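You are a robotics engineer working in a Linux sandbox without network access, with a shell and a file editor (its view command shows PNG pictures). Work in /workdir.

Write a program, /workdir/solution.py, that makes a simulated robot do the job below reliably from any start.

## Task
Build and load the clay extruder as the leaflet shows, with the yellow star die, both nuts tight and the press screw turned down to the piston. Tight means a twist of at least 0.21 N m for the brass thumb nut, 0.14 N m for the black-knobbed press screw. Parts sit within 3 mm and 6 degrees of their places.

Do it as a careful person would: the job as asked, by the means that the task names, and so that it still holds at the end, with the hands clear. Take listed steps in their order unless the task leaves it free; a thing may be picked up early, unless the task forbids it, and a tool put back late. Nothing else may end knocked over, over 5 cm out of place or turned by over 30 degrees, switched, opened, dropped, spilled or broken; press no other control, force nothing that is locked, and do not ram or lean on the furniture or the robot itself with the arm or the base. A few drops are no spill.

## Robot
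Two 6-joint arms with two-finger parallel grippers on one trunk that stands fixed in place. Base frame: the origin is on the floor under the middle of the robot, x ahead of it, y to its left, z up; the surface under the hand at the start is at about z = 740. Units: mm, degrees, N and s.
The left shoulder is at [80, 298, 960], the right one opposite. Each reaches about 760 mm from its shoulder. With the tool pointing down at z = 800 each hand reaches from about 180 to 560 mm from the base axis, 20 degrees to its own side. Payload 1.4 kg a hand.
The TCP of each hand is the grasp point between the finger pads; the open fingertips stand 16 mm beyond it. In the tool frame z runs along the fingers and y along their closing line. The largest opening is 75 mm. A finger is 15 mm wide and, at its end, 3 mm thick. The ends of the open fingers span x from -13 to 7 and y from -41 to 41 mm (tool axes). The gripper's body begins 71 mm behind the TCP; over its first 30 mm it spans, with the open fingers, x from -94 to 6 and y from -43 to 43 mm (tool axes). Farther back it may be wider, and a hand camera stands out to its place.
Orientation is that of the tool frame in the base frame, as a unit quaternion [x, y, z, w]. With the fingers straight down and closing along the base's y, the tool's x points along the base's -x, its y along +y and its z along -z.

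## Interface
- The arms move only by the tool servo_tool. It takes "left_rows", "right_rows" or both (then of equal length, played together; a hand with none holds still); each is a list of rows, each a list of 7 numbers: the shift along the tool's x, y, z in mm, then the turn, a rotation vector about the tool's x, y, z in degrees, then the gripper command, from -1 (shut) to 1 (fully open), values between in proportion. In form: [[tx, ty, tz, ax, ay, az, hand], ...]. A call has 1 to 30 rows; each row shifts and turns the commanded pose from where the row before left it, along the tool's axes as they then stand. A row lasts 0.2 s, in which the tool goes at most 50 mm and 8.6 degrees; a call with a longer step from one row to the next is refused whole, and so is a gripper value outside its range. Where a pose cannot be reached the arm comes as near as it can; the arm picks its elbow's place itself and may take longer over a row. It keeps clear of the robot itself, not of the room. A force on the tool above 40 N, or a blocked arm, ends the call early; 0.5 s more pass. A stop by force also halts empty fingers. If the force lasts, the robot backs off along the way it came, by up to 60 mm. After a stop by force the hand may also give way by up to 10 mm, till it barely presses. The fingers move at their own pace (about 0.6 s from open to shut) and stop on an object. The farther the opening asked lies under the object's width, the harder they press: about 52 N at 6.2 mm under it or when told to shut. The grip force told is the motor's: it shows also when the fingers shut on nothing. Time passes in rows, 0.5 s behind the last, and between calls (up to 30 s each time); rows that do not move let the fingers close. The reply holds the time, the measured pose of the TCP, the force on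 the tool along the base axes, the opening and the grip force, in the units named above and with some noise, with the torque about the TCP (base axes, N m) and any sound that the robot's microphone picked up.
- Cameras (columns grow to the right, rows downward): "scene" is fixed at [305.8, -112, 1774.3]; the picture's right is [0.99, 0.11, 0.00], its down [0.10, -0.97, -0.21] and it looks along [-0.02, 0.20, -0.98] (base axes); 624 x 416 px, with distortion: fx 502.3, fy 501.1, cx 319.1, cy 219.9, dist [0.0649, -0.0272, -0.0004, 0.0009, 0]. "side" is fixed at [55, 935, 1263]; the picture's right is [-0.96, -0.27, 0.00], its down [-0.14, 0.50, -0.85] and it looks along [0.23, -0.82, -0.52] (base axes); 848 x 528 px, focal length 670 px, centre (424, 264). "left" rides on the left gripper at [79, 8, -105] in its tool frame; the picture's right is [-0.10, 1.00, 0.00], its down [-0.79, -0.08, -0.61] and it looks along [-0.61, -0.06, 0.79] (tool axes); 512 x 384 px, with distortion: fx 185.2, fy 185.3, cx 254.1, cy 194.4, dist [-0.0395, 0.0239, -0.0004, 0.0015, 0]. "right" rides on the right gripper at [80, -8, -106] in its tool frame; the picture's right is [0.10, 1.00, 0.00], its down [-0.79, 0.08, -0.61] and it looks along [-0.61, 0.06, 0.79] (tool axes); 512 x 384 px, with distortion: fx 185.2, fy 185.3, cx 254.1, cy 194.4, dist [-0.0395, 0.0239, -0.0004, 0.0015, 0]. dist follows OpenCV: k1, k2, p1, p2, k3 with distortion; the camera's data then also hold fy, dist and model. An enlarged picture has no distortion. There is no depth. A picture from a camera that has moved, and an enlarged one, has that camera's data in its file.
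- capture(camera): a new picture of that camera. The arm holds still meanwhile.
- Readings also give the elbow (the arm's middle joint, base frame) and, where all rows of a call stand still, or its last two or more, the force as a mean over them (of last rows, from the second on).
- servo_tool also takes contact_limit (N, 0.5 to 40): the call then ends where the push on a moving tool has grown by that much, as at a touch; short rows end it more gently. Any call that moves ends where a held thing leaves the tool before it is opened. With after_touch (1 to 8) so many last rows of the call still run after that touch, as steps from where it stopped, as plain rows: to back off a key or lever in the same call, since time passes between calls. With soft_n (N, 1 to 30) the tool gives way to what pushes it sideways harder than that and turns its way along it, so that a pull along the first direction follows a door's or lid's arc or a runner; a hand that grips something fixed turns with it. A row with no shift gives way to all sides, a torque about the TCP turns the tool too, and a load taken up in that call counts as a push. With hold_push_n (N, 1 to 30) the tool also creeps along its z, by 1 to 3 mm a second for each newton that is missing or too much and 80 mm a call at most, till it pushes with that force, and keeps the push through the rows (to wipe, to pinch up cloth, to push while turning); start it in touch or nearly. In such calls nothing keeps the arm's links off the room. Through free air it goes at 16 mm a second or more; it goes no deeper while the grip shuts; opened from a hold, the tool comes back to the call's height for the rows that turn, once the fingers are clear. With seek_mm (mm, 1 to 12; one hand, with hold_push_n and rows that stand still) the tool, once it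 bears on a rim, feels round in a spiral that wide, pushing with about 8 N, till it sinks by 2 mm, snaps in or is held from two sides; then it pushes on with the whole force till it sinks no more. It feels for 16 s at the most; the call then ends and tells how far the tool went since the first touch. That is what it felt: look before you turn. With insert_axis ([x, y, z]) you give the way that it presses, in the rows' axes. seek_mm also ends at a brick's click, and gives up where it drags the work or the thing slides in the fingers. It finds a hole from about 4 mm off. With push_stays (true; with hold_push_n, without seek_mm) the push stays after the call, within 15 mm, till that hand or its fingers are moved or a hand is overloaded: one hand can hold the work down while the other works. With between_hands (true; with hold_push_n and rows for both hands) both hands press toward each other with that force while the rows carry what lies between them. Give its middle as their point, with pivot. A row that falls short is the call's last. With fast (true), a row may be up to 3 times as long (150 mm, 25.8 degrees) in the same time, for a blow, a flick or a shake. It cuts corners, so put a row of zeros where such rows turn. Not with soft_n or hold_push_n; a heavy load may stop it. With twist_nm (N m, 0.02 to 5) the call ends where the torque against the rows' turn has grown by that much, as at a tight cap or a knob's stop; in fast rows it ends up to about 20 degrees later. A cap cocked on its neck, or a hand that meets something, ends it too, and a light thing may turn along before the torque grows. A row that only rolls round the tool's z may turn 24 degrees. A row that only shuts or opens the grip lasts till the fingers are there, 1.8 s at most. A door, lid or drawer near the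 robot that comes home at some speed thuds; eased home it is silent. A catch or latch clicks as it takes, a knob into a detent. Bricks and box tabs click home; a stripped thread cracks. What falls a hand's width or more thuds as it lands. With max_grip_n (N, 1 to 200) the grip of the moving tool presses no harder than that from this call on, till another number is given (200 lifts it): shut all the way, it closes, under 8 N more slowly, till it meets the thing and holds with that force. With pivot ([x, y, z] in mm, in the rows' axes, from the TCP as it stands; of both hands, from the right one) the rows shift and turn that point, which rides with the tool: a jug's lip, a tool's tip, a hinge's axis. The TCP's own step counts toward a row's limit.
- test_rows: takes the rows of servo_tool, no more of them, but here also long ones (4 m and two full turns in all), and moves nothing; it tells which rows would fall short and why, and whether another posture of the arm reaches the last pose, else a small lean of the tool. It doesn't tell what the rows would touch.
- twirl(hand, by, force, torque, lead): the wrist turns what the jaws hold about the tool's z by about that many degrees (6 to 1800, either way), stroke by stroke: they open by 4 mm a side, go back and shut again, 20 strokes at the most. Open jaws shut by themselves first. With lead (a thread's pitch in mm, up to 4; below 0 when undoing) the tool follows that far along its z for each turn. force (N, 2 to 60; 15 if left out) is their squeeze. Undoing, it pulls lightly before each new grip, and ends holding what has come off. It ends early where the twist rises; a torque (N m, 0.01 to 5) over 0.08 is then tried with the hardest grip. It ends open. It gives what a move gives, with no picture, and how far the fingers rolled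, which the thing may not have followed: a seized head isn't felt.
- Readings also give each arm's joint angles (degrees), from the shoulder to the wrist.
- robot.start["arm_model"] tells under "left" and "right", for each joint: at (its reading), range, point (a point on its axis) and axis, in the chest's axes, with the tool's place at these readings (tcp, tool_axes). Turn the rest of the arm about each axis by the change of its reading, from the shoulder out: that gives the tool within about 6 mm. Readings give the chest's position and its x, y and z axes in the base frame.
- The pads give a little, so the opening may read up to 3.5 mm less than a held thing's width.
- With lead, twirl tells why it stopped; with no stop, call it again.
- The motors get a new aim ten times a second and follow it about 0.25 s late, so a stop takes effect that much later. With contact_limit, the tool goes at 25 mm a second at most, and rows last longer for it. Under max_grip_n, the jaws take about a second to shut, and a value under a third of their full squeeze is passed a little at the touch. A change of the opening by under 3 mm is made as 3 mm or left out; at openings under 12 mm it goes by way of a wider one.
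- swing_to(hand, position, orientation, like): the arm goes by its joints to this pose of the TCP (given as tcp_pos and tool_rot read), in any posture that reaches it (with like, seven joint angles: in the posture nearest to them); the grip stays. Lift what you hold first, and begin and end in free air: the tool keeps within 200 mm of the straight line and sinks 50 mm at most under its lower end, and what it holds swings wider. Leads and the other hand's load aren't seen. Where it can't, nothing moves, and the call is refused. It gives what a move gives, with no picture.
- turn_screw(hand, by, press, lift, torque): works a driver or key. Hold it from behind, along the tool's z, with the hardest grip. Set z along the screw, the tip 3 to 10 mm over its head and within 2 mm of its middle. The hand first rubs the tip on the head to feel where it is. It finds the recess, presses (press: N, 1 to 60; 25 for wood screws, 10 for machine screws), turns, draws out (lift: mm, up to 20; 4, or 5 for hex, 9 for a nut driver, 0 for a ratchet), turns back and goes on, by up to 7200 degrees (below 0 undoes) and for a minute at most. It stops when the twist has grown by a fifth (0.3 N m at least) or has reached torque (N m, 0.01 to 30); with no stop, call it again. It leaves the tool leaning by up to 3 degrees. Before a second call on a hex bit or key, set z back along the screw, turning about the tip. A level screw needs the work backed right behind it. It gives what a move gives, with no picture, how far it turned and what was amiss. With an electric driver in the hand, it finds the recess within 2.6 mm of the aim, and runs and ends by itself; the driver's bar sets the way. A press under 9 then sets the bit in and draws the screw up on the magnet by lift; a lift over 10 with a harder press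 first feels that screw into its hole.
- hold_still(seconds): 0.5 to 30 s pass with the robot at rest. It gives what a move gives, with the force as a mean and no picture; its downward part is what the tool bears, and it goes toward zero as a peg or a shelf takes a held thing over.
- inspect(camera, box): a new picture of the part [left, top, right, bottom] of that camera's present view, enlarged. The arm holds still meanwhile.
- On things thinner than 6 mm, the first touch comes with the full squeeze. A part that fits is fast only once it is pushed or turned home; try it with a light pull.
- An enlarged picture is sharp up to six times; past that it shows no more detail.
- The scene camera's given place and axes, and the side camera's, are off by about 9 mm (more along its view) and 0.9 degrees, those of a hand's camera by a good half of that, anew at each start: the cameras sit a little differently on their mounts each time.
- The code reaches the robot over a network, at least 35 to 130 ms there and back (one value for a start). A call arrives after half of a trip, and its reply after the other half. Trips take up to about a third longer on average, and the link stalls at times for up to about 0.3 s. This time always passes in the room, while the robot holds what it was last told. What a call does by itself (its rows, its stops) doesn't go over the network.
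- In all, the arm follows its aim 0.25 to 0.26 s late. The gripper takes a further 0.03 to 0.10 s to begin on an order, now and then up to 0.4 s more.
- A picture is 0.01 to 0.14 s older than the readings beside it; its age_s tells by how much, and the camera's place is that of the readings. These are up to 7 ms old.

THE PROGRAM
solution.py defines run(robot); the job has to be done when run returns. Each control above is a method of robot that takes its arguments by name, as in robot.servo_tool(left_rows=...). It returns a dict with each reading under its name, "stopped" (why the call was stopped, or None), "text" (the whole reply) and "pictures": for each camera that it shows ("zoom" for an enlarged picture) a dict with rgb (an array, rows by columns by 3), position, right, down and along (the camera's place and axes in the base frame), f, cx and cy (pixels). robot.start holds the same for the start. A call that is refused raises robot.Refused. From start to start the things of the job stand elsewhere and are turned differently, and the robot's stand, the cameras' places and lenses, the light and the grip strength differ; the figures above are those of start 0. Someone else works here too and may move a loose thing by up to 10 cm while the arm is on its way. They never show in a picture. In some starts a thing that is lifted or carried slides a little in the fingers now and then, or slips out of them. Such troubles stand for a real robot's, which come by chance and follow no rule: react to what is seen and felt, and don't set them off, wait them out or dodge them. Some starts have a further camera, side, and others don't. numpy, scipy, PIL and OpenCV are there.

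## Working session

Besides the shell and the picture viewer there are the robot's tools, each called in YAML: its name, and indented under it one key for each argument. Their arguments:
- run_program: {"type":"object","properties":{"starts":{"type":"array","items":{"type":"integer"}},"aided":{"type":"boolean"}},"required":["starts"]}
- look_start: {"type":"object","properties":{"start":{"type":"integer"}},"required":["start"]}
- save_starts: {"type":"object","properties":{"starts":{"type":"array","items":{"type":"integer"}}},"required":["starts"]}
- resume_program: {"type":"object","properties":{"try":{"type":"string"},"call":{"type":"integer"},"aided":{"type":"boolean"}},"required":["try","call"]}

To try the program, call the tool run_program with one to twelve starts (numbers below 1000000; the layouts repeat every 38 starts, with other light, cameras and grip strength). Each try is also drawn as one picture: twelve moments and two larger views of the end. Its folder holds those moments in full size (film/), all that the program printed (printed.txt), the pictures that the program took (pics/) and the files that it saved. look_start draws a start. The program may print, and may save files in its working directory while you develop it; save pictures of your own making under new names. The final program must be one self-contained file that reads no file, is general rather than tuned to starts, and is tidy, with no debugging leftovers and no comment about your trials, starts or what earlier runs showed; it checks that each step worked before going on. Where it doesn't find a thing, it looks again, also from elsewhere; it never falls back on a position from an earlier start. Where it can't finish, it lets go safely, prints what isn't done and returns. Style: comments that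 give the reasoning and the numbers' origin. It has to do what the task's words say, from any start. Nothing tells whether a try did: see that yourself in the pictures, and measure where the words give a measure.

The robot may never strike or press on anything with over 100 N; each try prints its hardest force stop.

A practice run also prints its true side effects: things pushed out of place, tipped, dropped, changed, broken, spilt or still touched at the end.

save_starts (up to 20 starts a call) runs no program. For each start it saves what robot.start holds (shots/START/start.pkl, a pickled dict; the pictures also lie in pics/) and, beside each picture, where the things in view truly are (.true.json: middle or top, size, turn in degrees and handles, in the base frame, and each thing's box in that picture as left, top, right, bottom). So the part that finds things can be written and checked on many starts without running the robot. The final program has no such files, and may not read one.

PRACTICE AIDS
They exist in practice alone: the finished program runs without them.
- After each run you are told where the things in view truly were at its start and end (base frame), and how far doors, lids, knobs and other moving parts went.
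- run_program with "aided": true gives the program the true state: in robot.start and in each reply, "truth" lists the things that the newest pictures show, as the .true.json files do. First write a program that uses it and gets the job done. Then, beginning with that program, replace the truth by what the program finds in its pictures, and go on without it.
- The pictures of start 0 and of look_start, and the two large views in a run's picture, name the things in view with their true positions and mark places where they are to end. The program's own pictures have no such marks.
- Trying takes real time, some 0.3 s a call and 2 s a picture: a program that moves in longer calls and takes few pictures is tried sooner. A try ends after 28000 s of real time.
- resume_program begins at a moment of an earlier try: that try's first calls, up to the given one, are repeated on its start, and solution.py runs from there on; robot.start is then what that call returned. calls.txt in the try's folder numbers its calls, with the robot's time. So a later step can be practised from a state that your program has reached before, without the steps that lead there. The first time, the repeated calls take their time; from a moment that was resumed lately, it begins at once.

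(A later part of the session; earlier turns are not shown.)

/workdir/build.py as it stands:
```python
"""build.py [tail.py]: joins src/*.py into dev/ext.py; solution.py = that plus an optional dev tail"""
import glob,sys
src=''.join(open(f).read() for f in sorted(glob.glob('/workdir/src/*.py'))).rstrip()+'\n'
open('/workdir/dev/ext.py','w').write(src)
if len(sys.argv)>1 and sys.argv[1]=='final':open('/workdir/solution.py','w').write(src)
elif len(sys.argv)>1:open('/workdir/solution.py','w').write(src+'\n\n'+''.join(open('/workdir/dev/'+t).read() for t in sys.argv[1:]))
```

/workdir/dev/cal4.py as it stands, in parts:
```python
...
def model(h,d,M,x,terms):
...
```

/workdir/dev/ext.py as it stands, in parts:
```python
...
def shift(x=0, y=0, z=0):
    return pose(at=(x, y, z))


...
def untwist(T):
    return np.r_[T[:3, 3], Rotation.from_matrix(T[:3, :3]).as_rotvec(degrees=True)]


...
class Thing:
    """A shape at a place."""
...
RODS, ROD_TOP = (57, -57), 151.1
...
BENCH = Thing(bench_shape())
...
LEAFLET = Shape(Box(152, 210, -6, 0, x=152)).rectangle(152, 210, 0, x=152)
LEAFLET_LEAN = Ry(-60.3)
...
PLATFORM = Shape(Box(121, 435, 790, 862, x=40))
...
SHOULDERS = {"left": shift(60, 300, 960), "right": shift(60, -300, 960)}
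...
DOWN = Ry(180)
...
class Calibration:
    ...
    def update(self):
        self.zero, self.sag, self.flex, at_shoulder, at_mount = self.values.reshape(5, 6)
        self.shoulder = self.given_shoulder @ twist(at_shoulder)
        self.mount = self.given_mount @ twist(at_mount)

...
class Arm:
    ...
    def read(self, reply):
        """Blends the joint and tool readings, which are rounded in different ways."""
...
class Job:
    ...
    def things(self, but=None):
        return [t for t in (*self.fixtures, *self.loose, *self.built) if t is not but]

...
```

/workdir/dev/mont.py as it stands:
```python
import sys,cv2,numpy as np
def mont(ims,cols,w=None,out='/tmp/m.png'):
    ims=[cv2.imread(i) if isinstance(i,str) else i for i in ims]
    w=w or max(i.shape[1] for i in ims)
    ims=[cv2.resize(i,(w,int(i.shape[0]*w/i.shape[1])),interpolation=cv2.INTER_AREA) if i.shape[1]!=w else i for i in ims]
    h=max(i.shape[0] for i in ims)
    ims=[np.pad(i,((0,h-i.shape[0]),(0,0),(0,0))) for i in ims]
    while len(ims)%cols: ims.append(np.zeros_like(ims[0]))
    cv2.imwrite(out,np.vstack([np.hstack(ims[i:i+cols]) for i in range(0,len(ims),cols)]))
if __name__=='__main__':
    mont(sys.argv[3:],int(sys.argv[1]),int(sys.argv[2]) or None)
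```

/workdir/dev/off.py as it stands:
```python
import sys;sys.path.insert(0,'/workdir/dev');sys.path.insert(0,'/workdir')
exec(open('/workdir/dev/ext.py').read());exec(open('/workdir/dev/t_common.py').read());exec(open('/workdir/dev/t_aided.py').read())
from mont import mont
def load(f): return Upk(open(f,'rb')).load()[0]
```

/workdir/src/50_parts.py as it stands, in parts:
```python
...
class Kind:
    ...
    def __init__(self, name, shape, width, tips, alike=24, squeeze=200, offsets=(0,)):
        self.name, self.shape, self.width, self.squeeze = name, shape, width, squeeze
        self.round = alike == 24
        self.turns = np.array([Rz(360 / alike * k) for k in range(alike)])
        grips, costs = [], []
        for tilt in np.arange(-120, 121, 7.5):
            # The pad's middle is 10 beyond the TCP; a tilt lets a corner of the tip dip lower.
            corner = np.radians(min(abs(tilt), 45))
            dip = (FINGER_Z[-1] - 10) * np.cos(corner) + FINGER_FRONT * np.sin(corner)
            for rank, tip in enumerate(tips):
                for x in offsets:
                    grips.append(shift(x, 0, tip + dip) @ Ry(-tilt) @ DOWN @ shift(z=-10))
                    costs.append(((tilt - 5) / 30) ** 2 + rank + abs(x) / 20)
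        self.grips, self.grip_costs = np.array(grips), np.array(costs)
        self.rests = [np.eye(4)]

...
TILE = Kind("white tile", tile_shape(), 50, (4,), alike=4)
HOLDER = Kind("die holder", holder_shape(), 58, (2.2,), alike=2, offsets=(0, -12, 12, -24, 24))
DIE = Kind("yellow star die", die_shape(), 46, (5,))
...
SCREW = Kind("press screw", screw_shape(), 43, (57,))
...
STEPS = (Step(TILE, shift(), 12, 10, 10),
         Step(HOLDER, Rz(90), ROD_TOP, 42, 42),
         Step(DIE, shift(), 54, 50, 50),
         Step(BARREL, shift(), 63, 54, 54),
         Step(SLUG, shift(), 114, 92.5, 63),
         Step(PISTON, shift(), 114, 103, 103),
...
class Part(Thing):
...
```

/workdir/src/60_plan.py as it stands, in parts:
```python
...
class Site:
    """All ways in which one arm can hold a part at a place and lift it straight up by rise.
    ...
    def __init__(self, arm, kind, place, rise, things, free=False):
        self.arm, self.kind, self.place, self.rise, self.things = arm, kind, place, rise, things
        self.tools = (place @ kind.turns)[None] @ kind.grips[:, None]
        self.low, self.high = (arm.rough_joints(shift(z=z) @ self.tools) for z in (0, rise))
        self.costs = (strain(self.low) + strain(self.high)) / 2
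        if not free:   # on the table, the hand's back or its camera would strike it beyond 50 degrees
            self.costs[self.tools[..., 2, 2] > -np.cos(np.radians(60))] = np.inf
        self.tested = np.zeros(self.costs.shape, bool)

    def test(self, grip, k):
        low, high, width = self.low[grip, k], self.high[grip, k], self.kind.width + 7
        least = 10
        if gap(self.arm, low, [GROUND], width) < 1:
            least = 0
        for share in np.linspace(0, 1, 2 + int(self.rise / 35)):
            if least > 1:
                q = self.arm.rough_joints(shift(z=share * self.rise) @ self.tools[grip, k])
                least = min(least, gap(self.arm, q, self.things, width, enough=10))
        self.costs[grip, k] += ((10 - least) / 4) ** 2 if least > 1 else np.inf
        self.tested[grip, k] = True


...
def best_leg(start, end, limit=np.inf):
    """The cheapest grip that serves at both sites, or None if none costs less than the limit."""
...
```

```bash
cd /workdir && python3 - <<'E'
s=open('src/50_parts.py').read()
s=s.replace("offsets=(0, -12, 12, -24, 24)","offsets=range(-44, 21, 4)")
open('src/50_parts.py','w').write(s)
s=open('src/60_plan.py').read()
s=s.replace("self.kind.width + 7","self.width").replace("        self.tools = (place","        self.width = kind.width + (3 if free else 7)\n        self.tools = (place")
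open('src/60_plan.py','w').write(s)
E
python3 build.py; cat > /tmp/t.py <<'E'
exec(open('/workdir/dev/off.py').read())
job=load('runs/014_start0/ck_58.pkl')
for a in job.arms:a.model.values=a.model.USUAL*0
for sx,sy in((383,170),(383,-30),(433,70),(483,120),(483,-30),(533,170),(533,70),(533,20),(533,-30)):
  base=shift(-sx,-sy,-752);job.fixtures=[BENCH,Thing(PLATFORM,base),Thing(LEAFLET,shift(165,-20,-12)@LEAFLET_LEAN)];job.loose=[];job.built=[]
  for a in job.arms:a.model.given_shoulder=base@SHOULDERS[a.name];a.model.update()
  line=f'{sx},{sy}:'
  for step in STEPS:
    kind=step.kind;seat=step.spot@shift(z=step.release);line+=' '+kind.name.split()[-1][:4]
    for arm in job.arms:
        s=Site(arm,kind,seat,max(ROD_TOP+14-step.release,25),job.things(),True)
        tilt=np.array([-untwist(G@DOWN)[4] for G in kind.grips]);s.costs[(tilt<-31)|(tilt>46)]=np.inf
        if kind is SCREW:s.costs[tilt<44]=np.inf
        l=best_leg(s,s)
        line+=f' {l.cost/2:.0f}/{tilt[l.grip]:.0f}' if l else ' -'
    job.built.append(Part(kind,step.spot@shift(z=step.seat)))
  print(line)
E
python3 /tmp/t.py
```

```text
383,170: tile 4/15 8/45 hold 3/30 6/38 die 5/8 7/45 barr 0/8 2/38 slug 4/8 4/38 pist 5/8 5/38 spac 1/8 3/45 spac 1/8 2/30 yoke 1/15 1/38 nut 0/8 1/45 nut 0/8 0/30 scre 1/45 1/45
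383,-30: tile 4/15 4/15 hold 2/30 2/30 die 5/23 5/8 barr 0/23 0/15 slug 4/15 4/15 pist 5/15 5/8 spac 1/15 1/23 spac 2/30 1/15 yoke 1/23 1/15 nut 0/8 0/15 nut 0/23 0/8 scre 1/45 1/45
433,70: tile 4/15 5/30 hold 3/30 3/30 die 5/8 6/38 barr 0/15 1/30 slug 4/15 4/30 pist 5/15 5/30 spac 1/15 2/38 spac 1/23 1/23 yoke 1/15 1/30 nut 0/8 1/38 nut 0/15 0/23 scre 1/45 1/45
483,120: tile 4/15 8/45 hold 3/30 - die 5/15 - barr 0/23 3/45 slug 4/15 4/45 pist 5/15 5/45 spac 1/15 - spac 1/23 2/38 yoke 1/23 3/45 nut 0/15 2/45 nut 0/23 1/38 scre 1/45 1/45
483,-30: tile 5/30 4/23 hold 7/38 3/30 die 6/38 5/23 barr 1/38 1/23 slug 4/30 4/23 pist 5/30 5/23 spac 1/30 2/38 spac 2/38 1/23 yoke 2/38 1/23 nut 0/23 0/30 nut 1/38 0/15 scre 1/45 1/45
533,170: tile 4/23 - hold 4/30 - die 5/23 - barr 1/38 - slug 4/23 - pist 5/23 - spac 1/23 - spac 2/30 - yoke 3/-22 - nut 0/23 - nut 0/23 1/45 scre 1/45 -
533,70: tile 5/30 6/45 hold 8/38 - die 6/30 7/45 barr 1/38 3/45 slug 4/30 4/45 pist 5/30 5/45 spac 2/30 - spac 2/38 2/38 yoke 2/-22 - nut 0/23 2/45 nut 1/38 1/38 scre 1/45 1/45
533,20: tile 5/38 5/38 hold - - die 6/30 6/45 barr 1/38 1/45 slug 4/38 4/38 pist 5/30 5/38 spac 2/30 2/45 spac 2/45 2/38 yoke 3/45 3/45 nut 0/30 1/45 nut 1/38 0/30 scre 1/45 1/45
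533,-30: tile 6/45 5/30 hold - - die 6/38 6/30 barr 1/45 1/38 slug 4/38 4/30 pist 5/38 5/30 spac 2/38 2/45 spac 2/45 2/30 yoke 4/45 3/45 nut 0/30 1/38 nut 1/45 0/30 scre 1/45 1/45
```

```bash
cd /workdir && wc -l src/*.py dev/*.py && cat build.py
```

```text
    17 src/00_head.py
    84 src/10_poses.py
   220 src/20_shapes.py
   176 src/30_vision.py
   291 src/40_arm.py
    66 src/45_hand.py
    64 src/50_parts.py
    94 src/60_plan.py
    37 src/70_scene.py
   242 src/80_job.py
    39 dev/base0.py
    26 dev/cal1.py
    10 dev/cal2.py
    25 dev/cal3.py
    41 dev/cal4.py
    35 dev/cal5.py
    11 dev/cal6.py
    21 dev/dims.py
  1290 dev/ext.py
    12 dev/grip1.py
    32 dev/kin.py
    11 dev/mont.py
     4 dev/off.py
    58 dev/parts0.py
    23 dev/parts1.py
    14 dev/parts2.py
     7 dev/plot.py
    27 dev/t_aided.py
    67 dev/t_common.py
    27 dev/t_exp1.py
    12 dev/t_exp2.py
    18 dev/t_exp3.py
   138 dev/vis.py
  3239 total
"""build.py [tail.py]: joins src/*.py into dev/ext.py; solution.py = that plus an optional dev tail"""
import glob,sys
src=''.join(open(f).read() for f in sorted(glob.glob('/workdir/src/*.py'))).rstrip()+'\n'
open('/workdir/dev/ext.py','w').write(src)
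if len(sys.argv)>1 and sys.argv[1]=='final':open('/workdir/solution.py','w').write(src)
elif len(sys.argv)>1:open('/workdir/solution.py','w').write(src+'\n\n'+''.join(open('/workdir/dev/'+t).read() for t in sys.argv[1:]))
```

```bash
cd /workdir && cat src/00_head.py src/10_poses.py src/20_shapes.py
```

```text
"""Builds and loads the clay extruder in the leaflet's order.

The scene camera finds the parts roughly. Each hand camera is calibrated on the
stand and its board, and then measures each part before it is gripped, in the
fingers and at its seat, by fitting the part's edges to enlarged pictures.

Lengths are in mm, angles in degrees. Poses are 4 x 4 matrices in the stand's
frame unless said otherwise: its origin lies on the board under the middle of
the stand, z points up and y along the line of the two rods.
"""
from collections import namedtuple
from functools import cached_property, lru_cache

import cv2
import numpy as np
from scipy.spatial.transform import Rotation


# ---------------------------------------------------------------------- poses

def pose(axes=np.eye(3), at=(0, 0, 0)):
    T = np.eye(4)
    T[:3, :3], T[:3, 3] = axes, at
    return T


def shift(x=0, y=0, z=0):
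    return pose(at=(x, y, z))


def turn(i, j, degrees):
    """The turn that takes axis i toward axis j."""
    T = np.eye(4)
    T[i, i] = T[j, j] = np.cos(np.radians(degrees))
    T[j, i] = np.sin(np.radians(degrees))
    T[i, j] = -T[j, i]
    return T


def Rx(degrees):
    return turn(1, 2, degrees)


def Ry(degrees):
    return turn(2, 0, degrees)


def Rz(degrees):
    return turn(0, 1, degrees)


def inv(T):
    return pose(T[:3, :3].T, -T[:3, :3].T @ T[:3, 3])


def apply(T, points):
    return np.asarray(points, float) @ T[:3, :3].T + T[:3, 3]


def twist(x):
    """The pose, or stack of poses, for a shift and a rotation vector."""
    x = np.asarray(x, float)
    T = np.zeros(x.shape[:-1] + (4, 4))
    T[..., :3, :3] = Rotation.from_rotvec(x[..., 3:], degrees=True).as_matrix()
    T[..., :3, 3], T[..., 3, 3] = x[..., :3], 1
    return T


def untwist(T):
    return np.r_[T[:3, 3], Rotation.from_matrix(T[:3, :3]).as_rotvec(degrees=True)]


def adjoint(T):
    """Carries a small twist from T's own frame into its parent's frame."""
    A = np.zeros((6, 6))
    A[:3, :3] = A[3:, 3:] = T[:3, :3]
    A[:3, 3:] = np.radians(np.cross(np.eye(3), T[:3, 3])) @ T[:3, :3]
    return A


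def carried(cov, T):
    return adjoint(T) @ cov @ adjoint(T).T


def spread(*sigmas):
    """The covariance of a twist: six sigmas, or one each for shift and turn."""
    return np.diag(np.square(np.repeat(sigmas, 6 // len(sigmas)), dtype=float))


def norm(v):
    return np.linalg.norm(v, axis=-1)


def lean(T):
    """How far T's z axis is from pointing straight up."""
    return np.degrees(np.arccos(np.clip(T[2, 2], -1, 1)))


def heading(T):
    return np.degrees(np.arctan2(T[1, 0] - T[0, 1], T[0, 0] + T[1, 1]))


# --------------------------------------------------------------------- shapes

class Box:
    def __init__(self, half_x, half_y, bottom, top, x=0, y=0):
        self.low = np.array([x - half_x, y - half_y, bottom], float)
        self.high = np.array([x + half_x, y + half_y, top], float)

    def span(self, start, way):
        """How far along each ray the solid begins and ends."""
        a, b = (self.low - start) / way, (self.high - start) / way
        return np.minimum(a, b).max(1), np.maximum(a, b).min(1)

    def distance(self, points):
        d = np.maximum(self.low - points, points - self.high)
        return norm(np.maximum(d, 0)) + np.minimum(d.max(1), 0)


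class Cylinder(Box):
    def __init__(self, radius, bottom, top, x=0, y=0):
        super().__init__(radius, radius, bottom, top, x, y)
        self.radius, self.axis = radius, np.array([x, y], float)

    def span(self, start, way):
        off, flat = start[:, :2] - self.axis, way[:, :2]
        a, b = (flat ** 2).sum(1), (off * flat).sum(1)
        root = np.sqrt(np.maximum(b * b - a * ((off ** 2).sum(1) - self.radius ** 2), 0))
        low, high = ((z[2] - start[:, 2]) / way[:, 2] for z in (self.low, self.high))
        return (np.maximum((-b - root) / a, np.minimum(low, high)),
                np.minimum((-b + root) / a, np.maximum(low, high)))

    def distance(self, points):
        out = np.hypot(*(points[:, :2] - self.axis).T) - self.radius
        up = np.maximum(self.low[2] - points[:, 2], points[:, 2] - self.high[2])
        return np.hypot(np.maximum(out, 0), np.maximum(up, 0)) + np.minimum(np.maximum(out, up), 0)


class Shape:
    """Solids, which block the view and the hand, and the edges that a picture shows.

    An edge point is a row of place, direction and weight; the weight is lower
    for edges that shadows and reflections often spoil.
    """

    def __init__(self, *solids, holes=()):
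        self.solids, self.holes = solids, holes
        self.fixed, self.walls = np.zeros((0, 7)), []
        self.low = np.min([s.low for s in solids], 0)
        self.high = np.max([s.high for s in solids], 0)
        self.corners = np.array(np.meshgrid(*zip(self.low, self.high))).reshape(3, 8).T
        self.middle, self.reach = (self.low + self.high) / 2, norm(self.high - self.low) / 2

    def curve(self, points, ways, weight=1):
        rows = np.c_[points, ways / norm(ways)[:, None], np.full(len(points), weight)]
        self.fixed = np.vstack([self.fixed, rows])
        return self

    def line(self, a, b, weight=1):
        way = np.subtract(b, a)
        n = int(np.clip(norm(way) / 4, 3, 30))
        return self.curve(a + np.outer((np.arange(n) + .5) / n, way), np.tile(way, (n, 1)), weight)

    def rectangle(self, half_x, half_y, z, x=0, y=0, weight=1):
        ends = [(x + half_x * i, y + half_y * j, z) for i, j in ((1, 1), (-1, 1), (-1, -1), (1, -1))]
        for k in range(4):
            self.line(ends[k], ends[k - 1], weight)
        return self

    def circle(self, radius, z, x=0, y=0, weight=1):
        a = np.linspace(0, 2 * np.pi, 48 if radius > 12 else 24, endpoint=False)
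        points = np.c_[x + radius * np.cos(a), y + radius * np.sin(a), z + 0 * a]
        return self.curve(points, np.c_[-np.sin(a), np.cos(a), 0 * a], weight)

    def wall(self, radius, bottom, top, x=0, y=0, weight=1):
        """A round wall, whose two outlines depend on where it is seen from."""
        n = int(np.clip((top - bottom) / 3, 3, 20))
        self.walls.append((x, y, radius, bottom + (top - bottom) * (np.arange(n) + .5) / n, weight))
        return self

    def edges(self, eye):
        rows = [self.fixed]
        for x, y, radius, heights, weight in self.walls:
            toward = np.arctan2(eye[1] - y, eye[0] - x)
            aside = np.arccos(min(radius / (np.hypot(eye[0] - x, eye[1] - y) + 1e-9), 1))
            for a in (toward + aside, toward - aside) if aside > .5 else ():
                row = [x + radius * np.cos(a), y + radius * np.sin(a), 0, 0, 0, 1, weight]
                rows.append(row + np.outer(heights, np.eye(7)[2]))
        return np.vstack(rows)

    def hides(self, points, eye):
        """Which points lie behind more than a graze of the solids."""
        length = norm(eye - points)
        way = (eye - points) / length[:, None] + 1e-9
        inside = np.zeros(len(points))
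        for solid in self.solids:
            a, b = solid.span(points, way)
            a, b = np.maximum(a, 0), np.minimum(b, length)
            inside += np.maximum(b - a, 0)
            for hole in self.holes:
                c, d = hole.span(points, way)
                inside -= np.maximum(np.minimum(d, b) - np.maximum(c, a), 0)
        return inside > 1.5

    def distance(self, points):
        return np.min([solid.distance(points) for solid in self.solids], 0)

    @cached_property
    def skin(self):
        """Points all over the outside, to test it against other things."""
        points = [self.fixed[:, :3]]
        for x, y, radius, heights, _ in self.walls:
            a, z = (g.ravel() for g in np.meshgrid(np.arange(12) * np.pi / 6, heights[::2]))
            points.append(np.c_[x + radius * np.cos(a), y + radius * np.sin(a), z])
        return np.vstack(points)


class Thing:
    """A shape at a place."""

    def __init__(self, shape, place=np.eye(4)):
        self.shape, self.place = shape, place

    @property
    def middle(self):
        return apply(self.place, self.shape.middle)

    def distance(self, points):
        return self.shape.distance(apply(inv(self.place), points))


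# All sizes below were measured by fitting these models to enlarged pictures.
TABLE = -12                     # the board is 12 thick
BOARD = Box(150, 380, TABLE, 0, x=-45)
BLOCK = Box(30, 30, 0, 30, x=45, y=-200)
RODS, ROD_TOP = (57, -57), 151.1


def bench_shape():
    """The board with the stand and the wooden block, which are fixed on it."""
    posts = [Cylinder(r, z0, z1, y=y) for y in RODS for r, z0, z1 in ((8.9, 12, 42), (3.8, 42, 151))]
    s = Shape(Box(48, 85, 0, 12), BLOCK, *posts)
    s.rectangle(48, 85, 12).rectangle(48, 85, 0, weight=.3).rectangle(26, 26, 12, weight=.5)
    for y in RODS:
        s.circle(9, 42, y=y).wall(9, 17, 42, y=y, weight=.3)
        s.wall(3.9, 42, 137, y=y).wall(3.9, 137, 149, y=y).circle(3.05, ROD_TOP, y=y, weight=.5)
    s.rectangle(150, 380, 0, x=-45, weight=.7)
    return s.rectangle(30, 30, 30, 45, -200, weight=.5).circle(6.45, 30, 45, -200)


def tile_shape():
    s = Shape(Box(24.5, 24.5, .3, 12.6))
    return s.rectangle(24.9, 24.9, 12.7).rectangle(24.9, 24.9, .3, weight=.5)


def holder_shape():
    s = Shape(Box(72, 29, 0, 12), holes=(Cylinder(23.7, 8, 12), Cylinder(15, 0, 8)))
    s.rectangle(72, 29, 12).rectangle(72, 29, 0, weight=.4)
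    s.circle(23.7, 12).circle(23.7, 8, weight=.4).circle(15, 8).circle(15, 0, weight=.4)
    for x in RODS:
        s.circle(4.7, 12, x).circle(4.7, 0, x)
    return s


def puck_shape(radius, height, inset, rise):
    """A cylinder whose rims are chamfered by inset and rise."""
    s = Shape(Cylinder(radius, rise, height - rise), Cylinder(radius - inset, 0, rise),
              Cylinder(radius - inset, height - rise, height))
    for face, rim in ((0, rise), (height, height - rise)):
        s.circle(radius - inset, face, weight=.7).circle(radius, rim, weight=.7)
    return s.wall(radius, rise, height - rise)


def die_shape():
    return Shape(Cylinder(23, 0, 13)).circle(23, 13).circle(23, 0, weight=.7).wall(23, 0, 13)


def barrel_shape():
    s = Shape(Cylinder(27.5, 0, 60), holes=(Cylinder(20, 9, 60), Cylinder(23.7, 0, 9)))
    s.circle(27.5, 60).circle(20, 60).wall(27.5, 9, 60).circle(27.8, 8.1).circle(27.8, 2.1)
    return s.circle(27.5, 0, weight=.4).circle(23.7, 0)


def spacer_shape():
    s = Shape(Cylinder(7.8, 0, 74)).wall(7.8, 0, 74)
    return s.circle(7.8, 74).circle(4.3, 74).circle(7.8, 0).circle(4.3, 0)


def yoke_shape():
    s = Shape(Box(72, 18, 0, 10), Cylinder(12.7, 10, 15))
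    s.rectangle(72, 18, 10).rectangle(72, 18, 0, weight=.4)
    s.circle(12.7, 15).circle(12.7, 10, weight=.5).circle(6.3, 15).circle(6.3, 0)
    for x in RODS:
        s.circle(4.55, 10, x).circle(4.55, 0, x)
    return s


def nut_shape():
    s = Shape(Cylinder(14.5, 5, 15), Cylinder(9.5, 0, 5)).wall(14.5, 5, 15)
    s.circle(14.5, 15).circle(14.5, 5, weight=.6).circle(4.25, 15)
    return s.circle(9.5, 0, weight=.5).circle(4.25, 0)


def screw_shape():
    s = Shape(Cylinder(19, 59, 72), Cylinder(5.5, 0, 59)).wall(6, 3, 59).circle(4.5, 0)
    a = np.linspace(0, 2 * np.pi, 72, endpoint=False)
    for z, inset in ((72, 1), (59, 0)):
        r = 22 - inset - 1.45 * (1 - np.cos(6 * a))
        rim = np.c_[r * np.cos(a), r * np.sin(a), z + 0 * a]
        s.curve(rim, np.roll(rim, -1, 0) - np.roll(rim, 1, 0))
    return s


BENCH = Thing(bench_shape())
GROUND = Thing(Shape(BOARD, Box(900, 900, TABLE - 50, TABLE)))
# The leaflet is an A3 card that leans back by 30 degrees; its origin is the middle of its foot.
LEAFLET = Shape(Box(152, 210, -6, 0, x=152)).rectangle(152, 210, 0, x=152)
LEAFLET_LEAN = Ry(-60.3)
# The slab that the arms stand on, in the robot's base frame.
PLATFORM = Shape(Box(121, 435, 790, 862, x=40))
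```

```bash
cd /workdir && cat src/30_vision.py
```

```text
# --------------------------------------------------------------- edge fitting

Fit = namedtuple("Fit", "pose cov score count")


class View:
    """One picture and its lens."""

    def __init__(self, picture):
        self.rgb = np.ascontiguousarray(np.asarray(picture["rgb"])[..., :3])
        self.size = np.array(self.rgb.shape[1::-1])
        self.f = float(picture["f"])
        self.centre = np.array([picture["cx"], picture["cy"]]) - .5   # pixel middles are whole here
        # The root evens out the contrast between dark and bright regions.
        self.tone = np.sqrt(cv2.GaussianBlur(self.rgb.astype(np.float32), (0, 0), .8) + 10)
        self.maps = {}

    def project(self, points):
        return points[..., :2] / np.maximum(points[..., 2:], 1) * self.f + self.centre

    def shows(self, pixels):
        return ((pixels > 2) & (pixels < self.size - 3)).all(-1)

    def sample(self, image, pixels):
        flat = pixels.reshape(len(pixels), -1, 2).astype(np.float32)
        values = cv2.remap(image, flat, None, cv2.INTER_LINEAR, borderMode=cv2.BORDER_REPLICATE)
        return values.reshape(*pixels.shape[:-1], -1)

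    def edge_maps(self, blur):
        """For eight directions, how clear an edge runs near each pixel (0 to 1)."""
        if blur not in self.maps:
            image = cv2.GaussianBlur(self.tone, (0, 0), blur / 2)
            gx, gy = (cv2.Sobel(image, cv2.CV_32F, *d) / 4 for d in ((1, 0), (0, 1)))
            xx, xy, yy = (cv2.transform(g, np.ones((1, 3))) for g in (gx * gx, gx * gy, gy * gy))
            maps = []
            for a in np.arange(8) * np.pi / 4:
                excess = (xx - yy) * float(np.cos(a)) + xy * float(2 * np.sin(a))
                clear = np.maximum(excess, 0)
                clear /= clear + (xx + yy - excess) / 2 + 1 / blur
                maps.append(cv2.GaussianBlur(clear, (0, 0), blur * .7))
            self.maps[blur] = np.array(maps)
        return self.maps[blur]

    def rate(self, poses, edges, blur):
        """How well the edges meet those of the picture, for each of many poses."""
        axes = poses[:, :3, :3].transpose(0, 2, 1)
        points = edges[:, :3] @ axes + poses[:, None, :3, 3]
        pixels = self.project(points)
        ways = self.project(points + .1 * edges[:, 3:6] @ axes) - pixels
        across = np.round(np.arctan2(ways[..., 0], -ways[..., 1]) * 8 / np.pi).astype(int) % 8
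        at = np.clip(np.round(pixels).astype(int), 0, self.size - 1)
        values = np.where(self.shows(pixels), self.edge_maps(blur)[across, at[..., 1], at[..., 0]], .1)
        return values @ edges[:, 6] / edges[:, 6].sum()

    def steps(self, T, edges, reach):
        """The steps of colour across each edge point: their offsets (px), how clear
        they are, and how the point's own offset changes with a twist of T."""
        points, ways = apply(T, edges[:, :3]), edges[:, 3:6] @ T[:3, :3].T
        pixels = self.project(points)
        along = self.project(points + .1 * ways) - pixels
        along /= norm(along)[:, None] + 1e-12
        across = np.c_[-along[:, 1], along[:, 0]]
        offsets = np.arange(-reach - 1., reach + 2)
        grid = (pixels[:, None, None] + offsets[:, None, None] * across[:, None, None]
                + np.array([-1.5, 0, 1.5])[:, None] * along[:, None, None])
        colours = self.sample(self.tone, grid).mean(2)
        slope = norm(colours[:, 2:] - colours[:, :-2])
        before, here, after = slope[:, :-2], slope[:, 1:-1], slope[:, 2:]
        peak = (here >= before) & (here > after)
        between = peak * (before - after) / np.minimum(2 * (before - 2 * here + after), -1e-6)
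        depth = points[:, 2:]
        pull = self.f / depth * np.c_[across, -(across * points[:, :2] / depth).sum(1)] @ T[:3, :3]
        jacobian = np.c_[pull, np.radians(np.cross(edges[:, :3], pull))]
        return offsets[2:-2] + between, peak * here ** 2 / (here ** 2 + 1), jacobian


class Sight:
    """Pictures from one place of a camera, and the things that may stand in the way.

    Poses of shapes are in the camera's frame in visible, search and fit.
    """

    def __init__(self, views, camera, doubt, hiders):
        self.views, self.camera, self.doubt, self.hiders = views, camera, doubt, hiders

    def visible(self, shape, T, but=None):
        edges = shape.edges(inv(T)[:3, 3])
        points = apply(T, edges[:, :3])
        keep = (points[:, 2] > 20) & np.any([v.shows(v.project(points)) for v in self.views], 0)
        world = inv(self.camera)
        others = [(h.shape, world @ h.place) for h in self.hiders if h is not but]
        for other, at in [(shape, T)] + others:
            rays = points[keep] / norm(points[keep])[:, None]
            if (norm(np.cross(rays, apply(at, other.middle))) < other.reach).any():
                local = inv(at)
                keep[keep] = ~other.hides(apply(local, points[keep]), local[:3, 3])
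        return edges[keep]

    def search(self, shape, guess, cov, but=None, tries=1500):
        """The best of many random poses about the guess, narrowed down in rounds."""
        view, random = self.views[0], np.random.default_rng(0)
        edges = self.visible(shape, guess, but)
        edges = random.permutation(edges[view.shows(view.project(apply(guess, edges[:, :3])))])[:140]
        if len(edges) < 8:
            return guess
        root = np.linalg.cholesky(cov)
        draws = np.vstack([np.zeros(6), random.normal(size=(tries, 6))])
        for blur, scatter in ((5, .3), (3, .15), (2, .07), (2, 0)):
            merit = view.rate(guess @ twist(draws @ root.T), edges, blur) - .002 * norm(draws) ** 2
            best = draws[np.argsort(-merit)[:30]]
            draws = np.repeat(best, tries // 60, 0)
            draws = np.vstack([best, draws + scatter * random.normal(size=draws.shape)])
        return guess @ twist(root @ best[0])

    def fit(self, shape, guess, cov, start=None, but=None, widths=(4, 2.5, 1.5, 1, 1)):
        """Draws the shape's edges onto the nearest steps of colour, ever more choosily.

        The score is the share of the edge points that end on a clear step.
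        """
        T, prior = guess if start is None else start, np.linalg.inv(cov)
        for width in widths:
            edges = self.visible(shape, T, but)
            shown = [edges[v.shows(v.project(apply(T, edges[:, :3])))] for v in self.views]
            weight = np.vstack(shown)[:, 6]
            if len(weight) < 8:
                return Fit(guess, cov, 0, 0)
            found = [v.steps(T, e, int(3 * width + 2)) for v, e in zip(self.views, shown) if len(e)]
            offsets, clear, jacobian = (np.vstack(part) for part in zip(*found))
            gone, step = untwist(inv(guess) @ T), np.zeros(6)
            for _ in range(4):
                miss = offsets - (jacobian @ step)[:, None]
                share = clear * np.exp(-.5 * (miss / width) ** 2)
                total = share.sum(1)
                trust = weight * total / (total + .25) / (2 * width) ** 2
                information = jacobian.T @ (jacobian * trust[:, None]) + prior
                pull = jacobian.T @ (trust * (share * miss).sum(1) / (total + 1e-9))
                step += np.linalg.solve(information, pull - prior @ (gone + step))
            T = T @ twist(step)
        return Fit(T, np.linalg.inv(information), weight @ share.max(1) / weight.sum(), len(weight))

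    def find(self, shape, guess, cov, but=None, wide=False):
        """Fits a shape in the stand's frame; cov is the doubt about the guess in its own axes."""
        guess = inv(self.camera) @ guess
        cov = cov + carried(self.doubt, inv(guess))
        starts = [guess, self.search(shape, guess, cov, but)] if wide else [guess]
        best = max((self.fit(shape, guess, cov, s, but) for s in starts), key=lambda f: f.score)
        return best._replace(pose=self.camera @ best.pose)

    def find_camera(self, wide=False):
        """Fits the bench, which never moves, and so tells where the camera truly is."""
        found = self.find(BENCH.shape, np.eye(4), spread(.01, .001), BENCH, wide)
        camera = inv(found.pose) @ self.camera
        return found._replace(pose=camera, cov=carried(found.cov, inv(camera)))


def camera_place(picture):
    """Where the robot believes the camera to be, in its base frame."""
    axes = np.array([picture["right"], picture["down"], picture["along"]], float).T
    return pose(Rotation.from_matrix(axes).as_matrix(), picture["position"])


def zoom(robot, name, points=None, margin=1.15):
    """A picture without distortion of these points (camera's frame), or of the whole view."""
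    lens = robot.start["pictures"][name]
    size = np.array(np.shape(lens["rgb"])[1::-1])
    low, high = np.zeros(2), size
    if points is not None:
        pixels = points[:, :2] / np.maximum(points[:, 2:], 20) * lens["f"] + [lens["cx"], lens["cy"]]
        low, high = np.clip(pixels.min(0), 0, size), np.clip(pixels.max(0), 0, size)
        half = size / 2 * np.clip(margin * ((high - low) / size).max(), 1 / 6, 1)
        middle = np.clip((low + high) / 2, half, size - half)
        low, high = middle - half, middle + half
    box = [int(round(v)) for v in (*low, *high)]
    return View(robot.inspect(camera=name, box=box)["pictures"]["zoom"])
```

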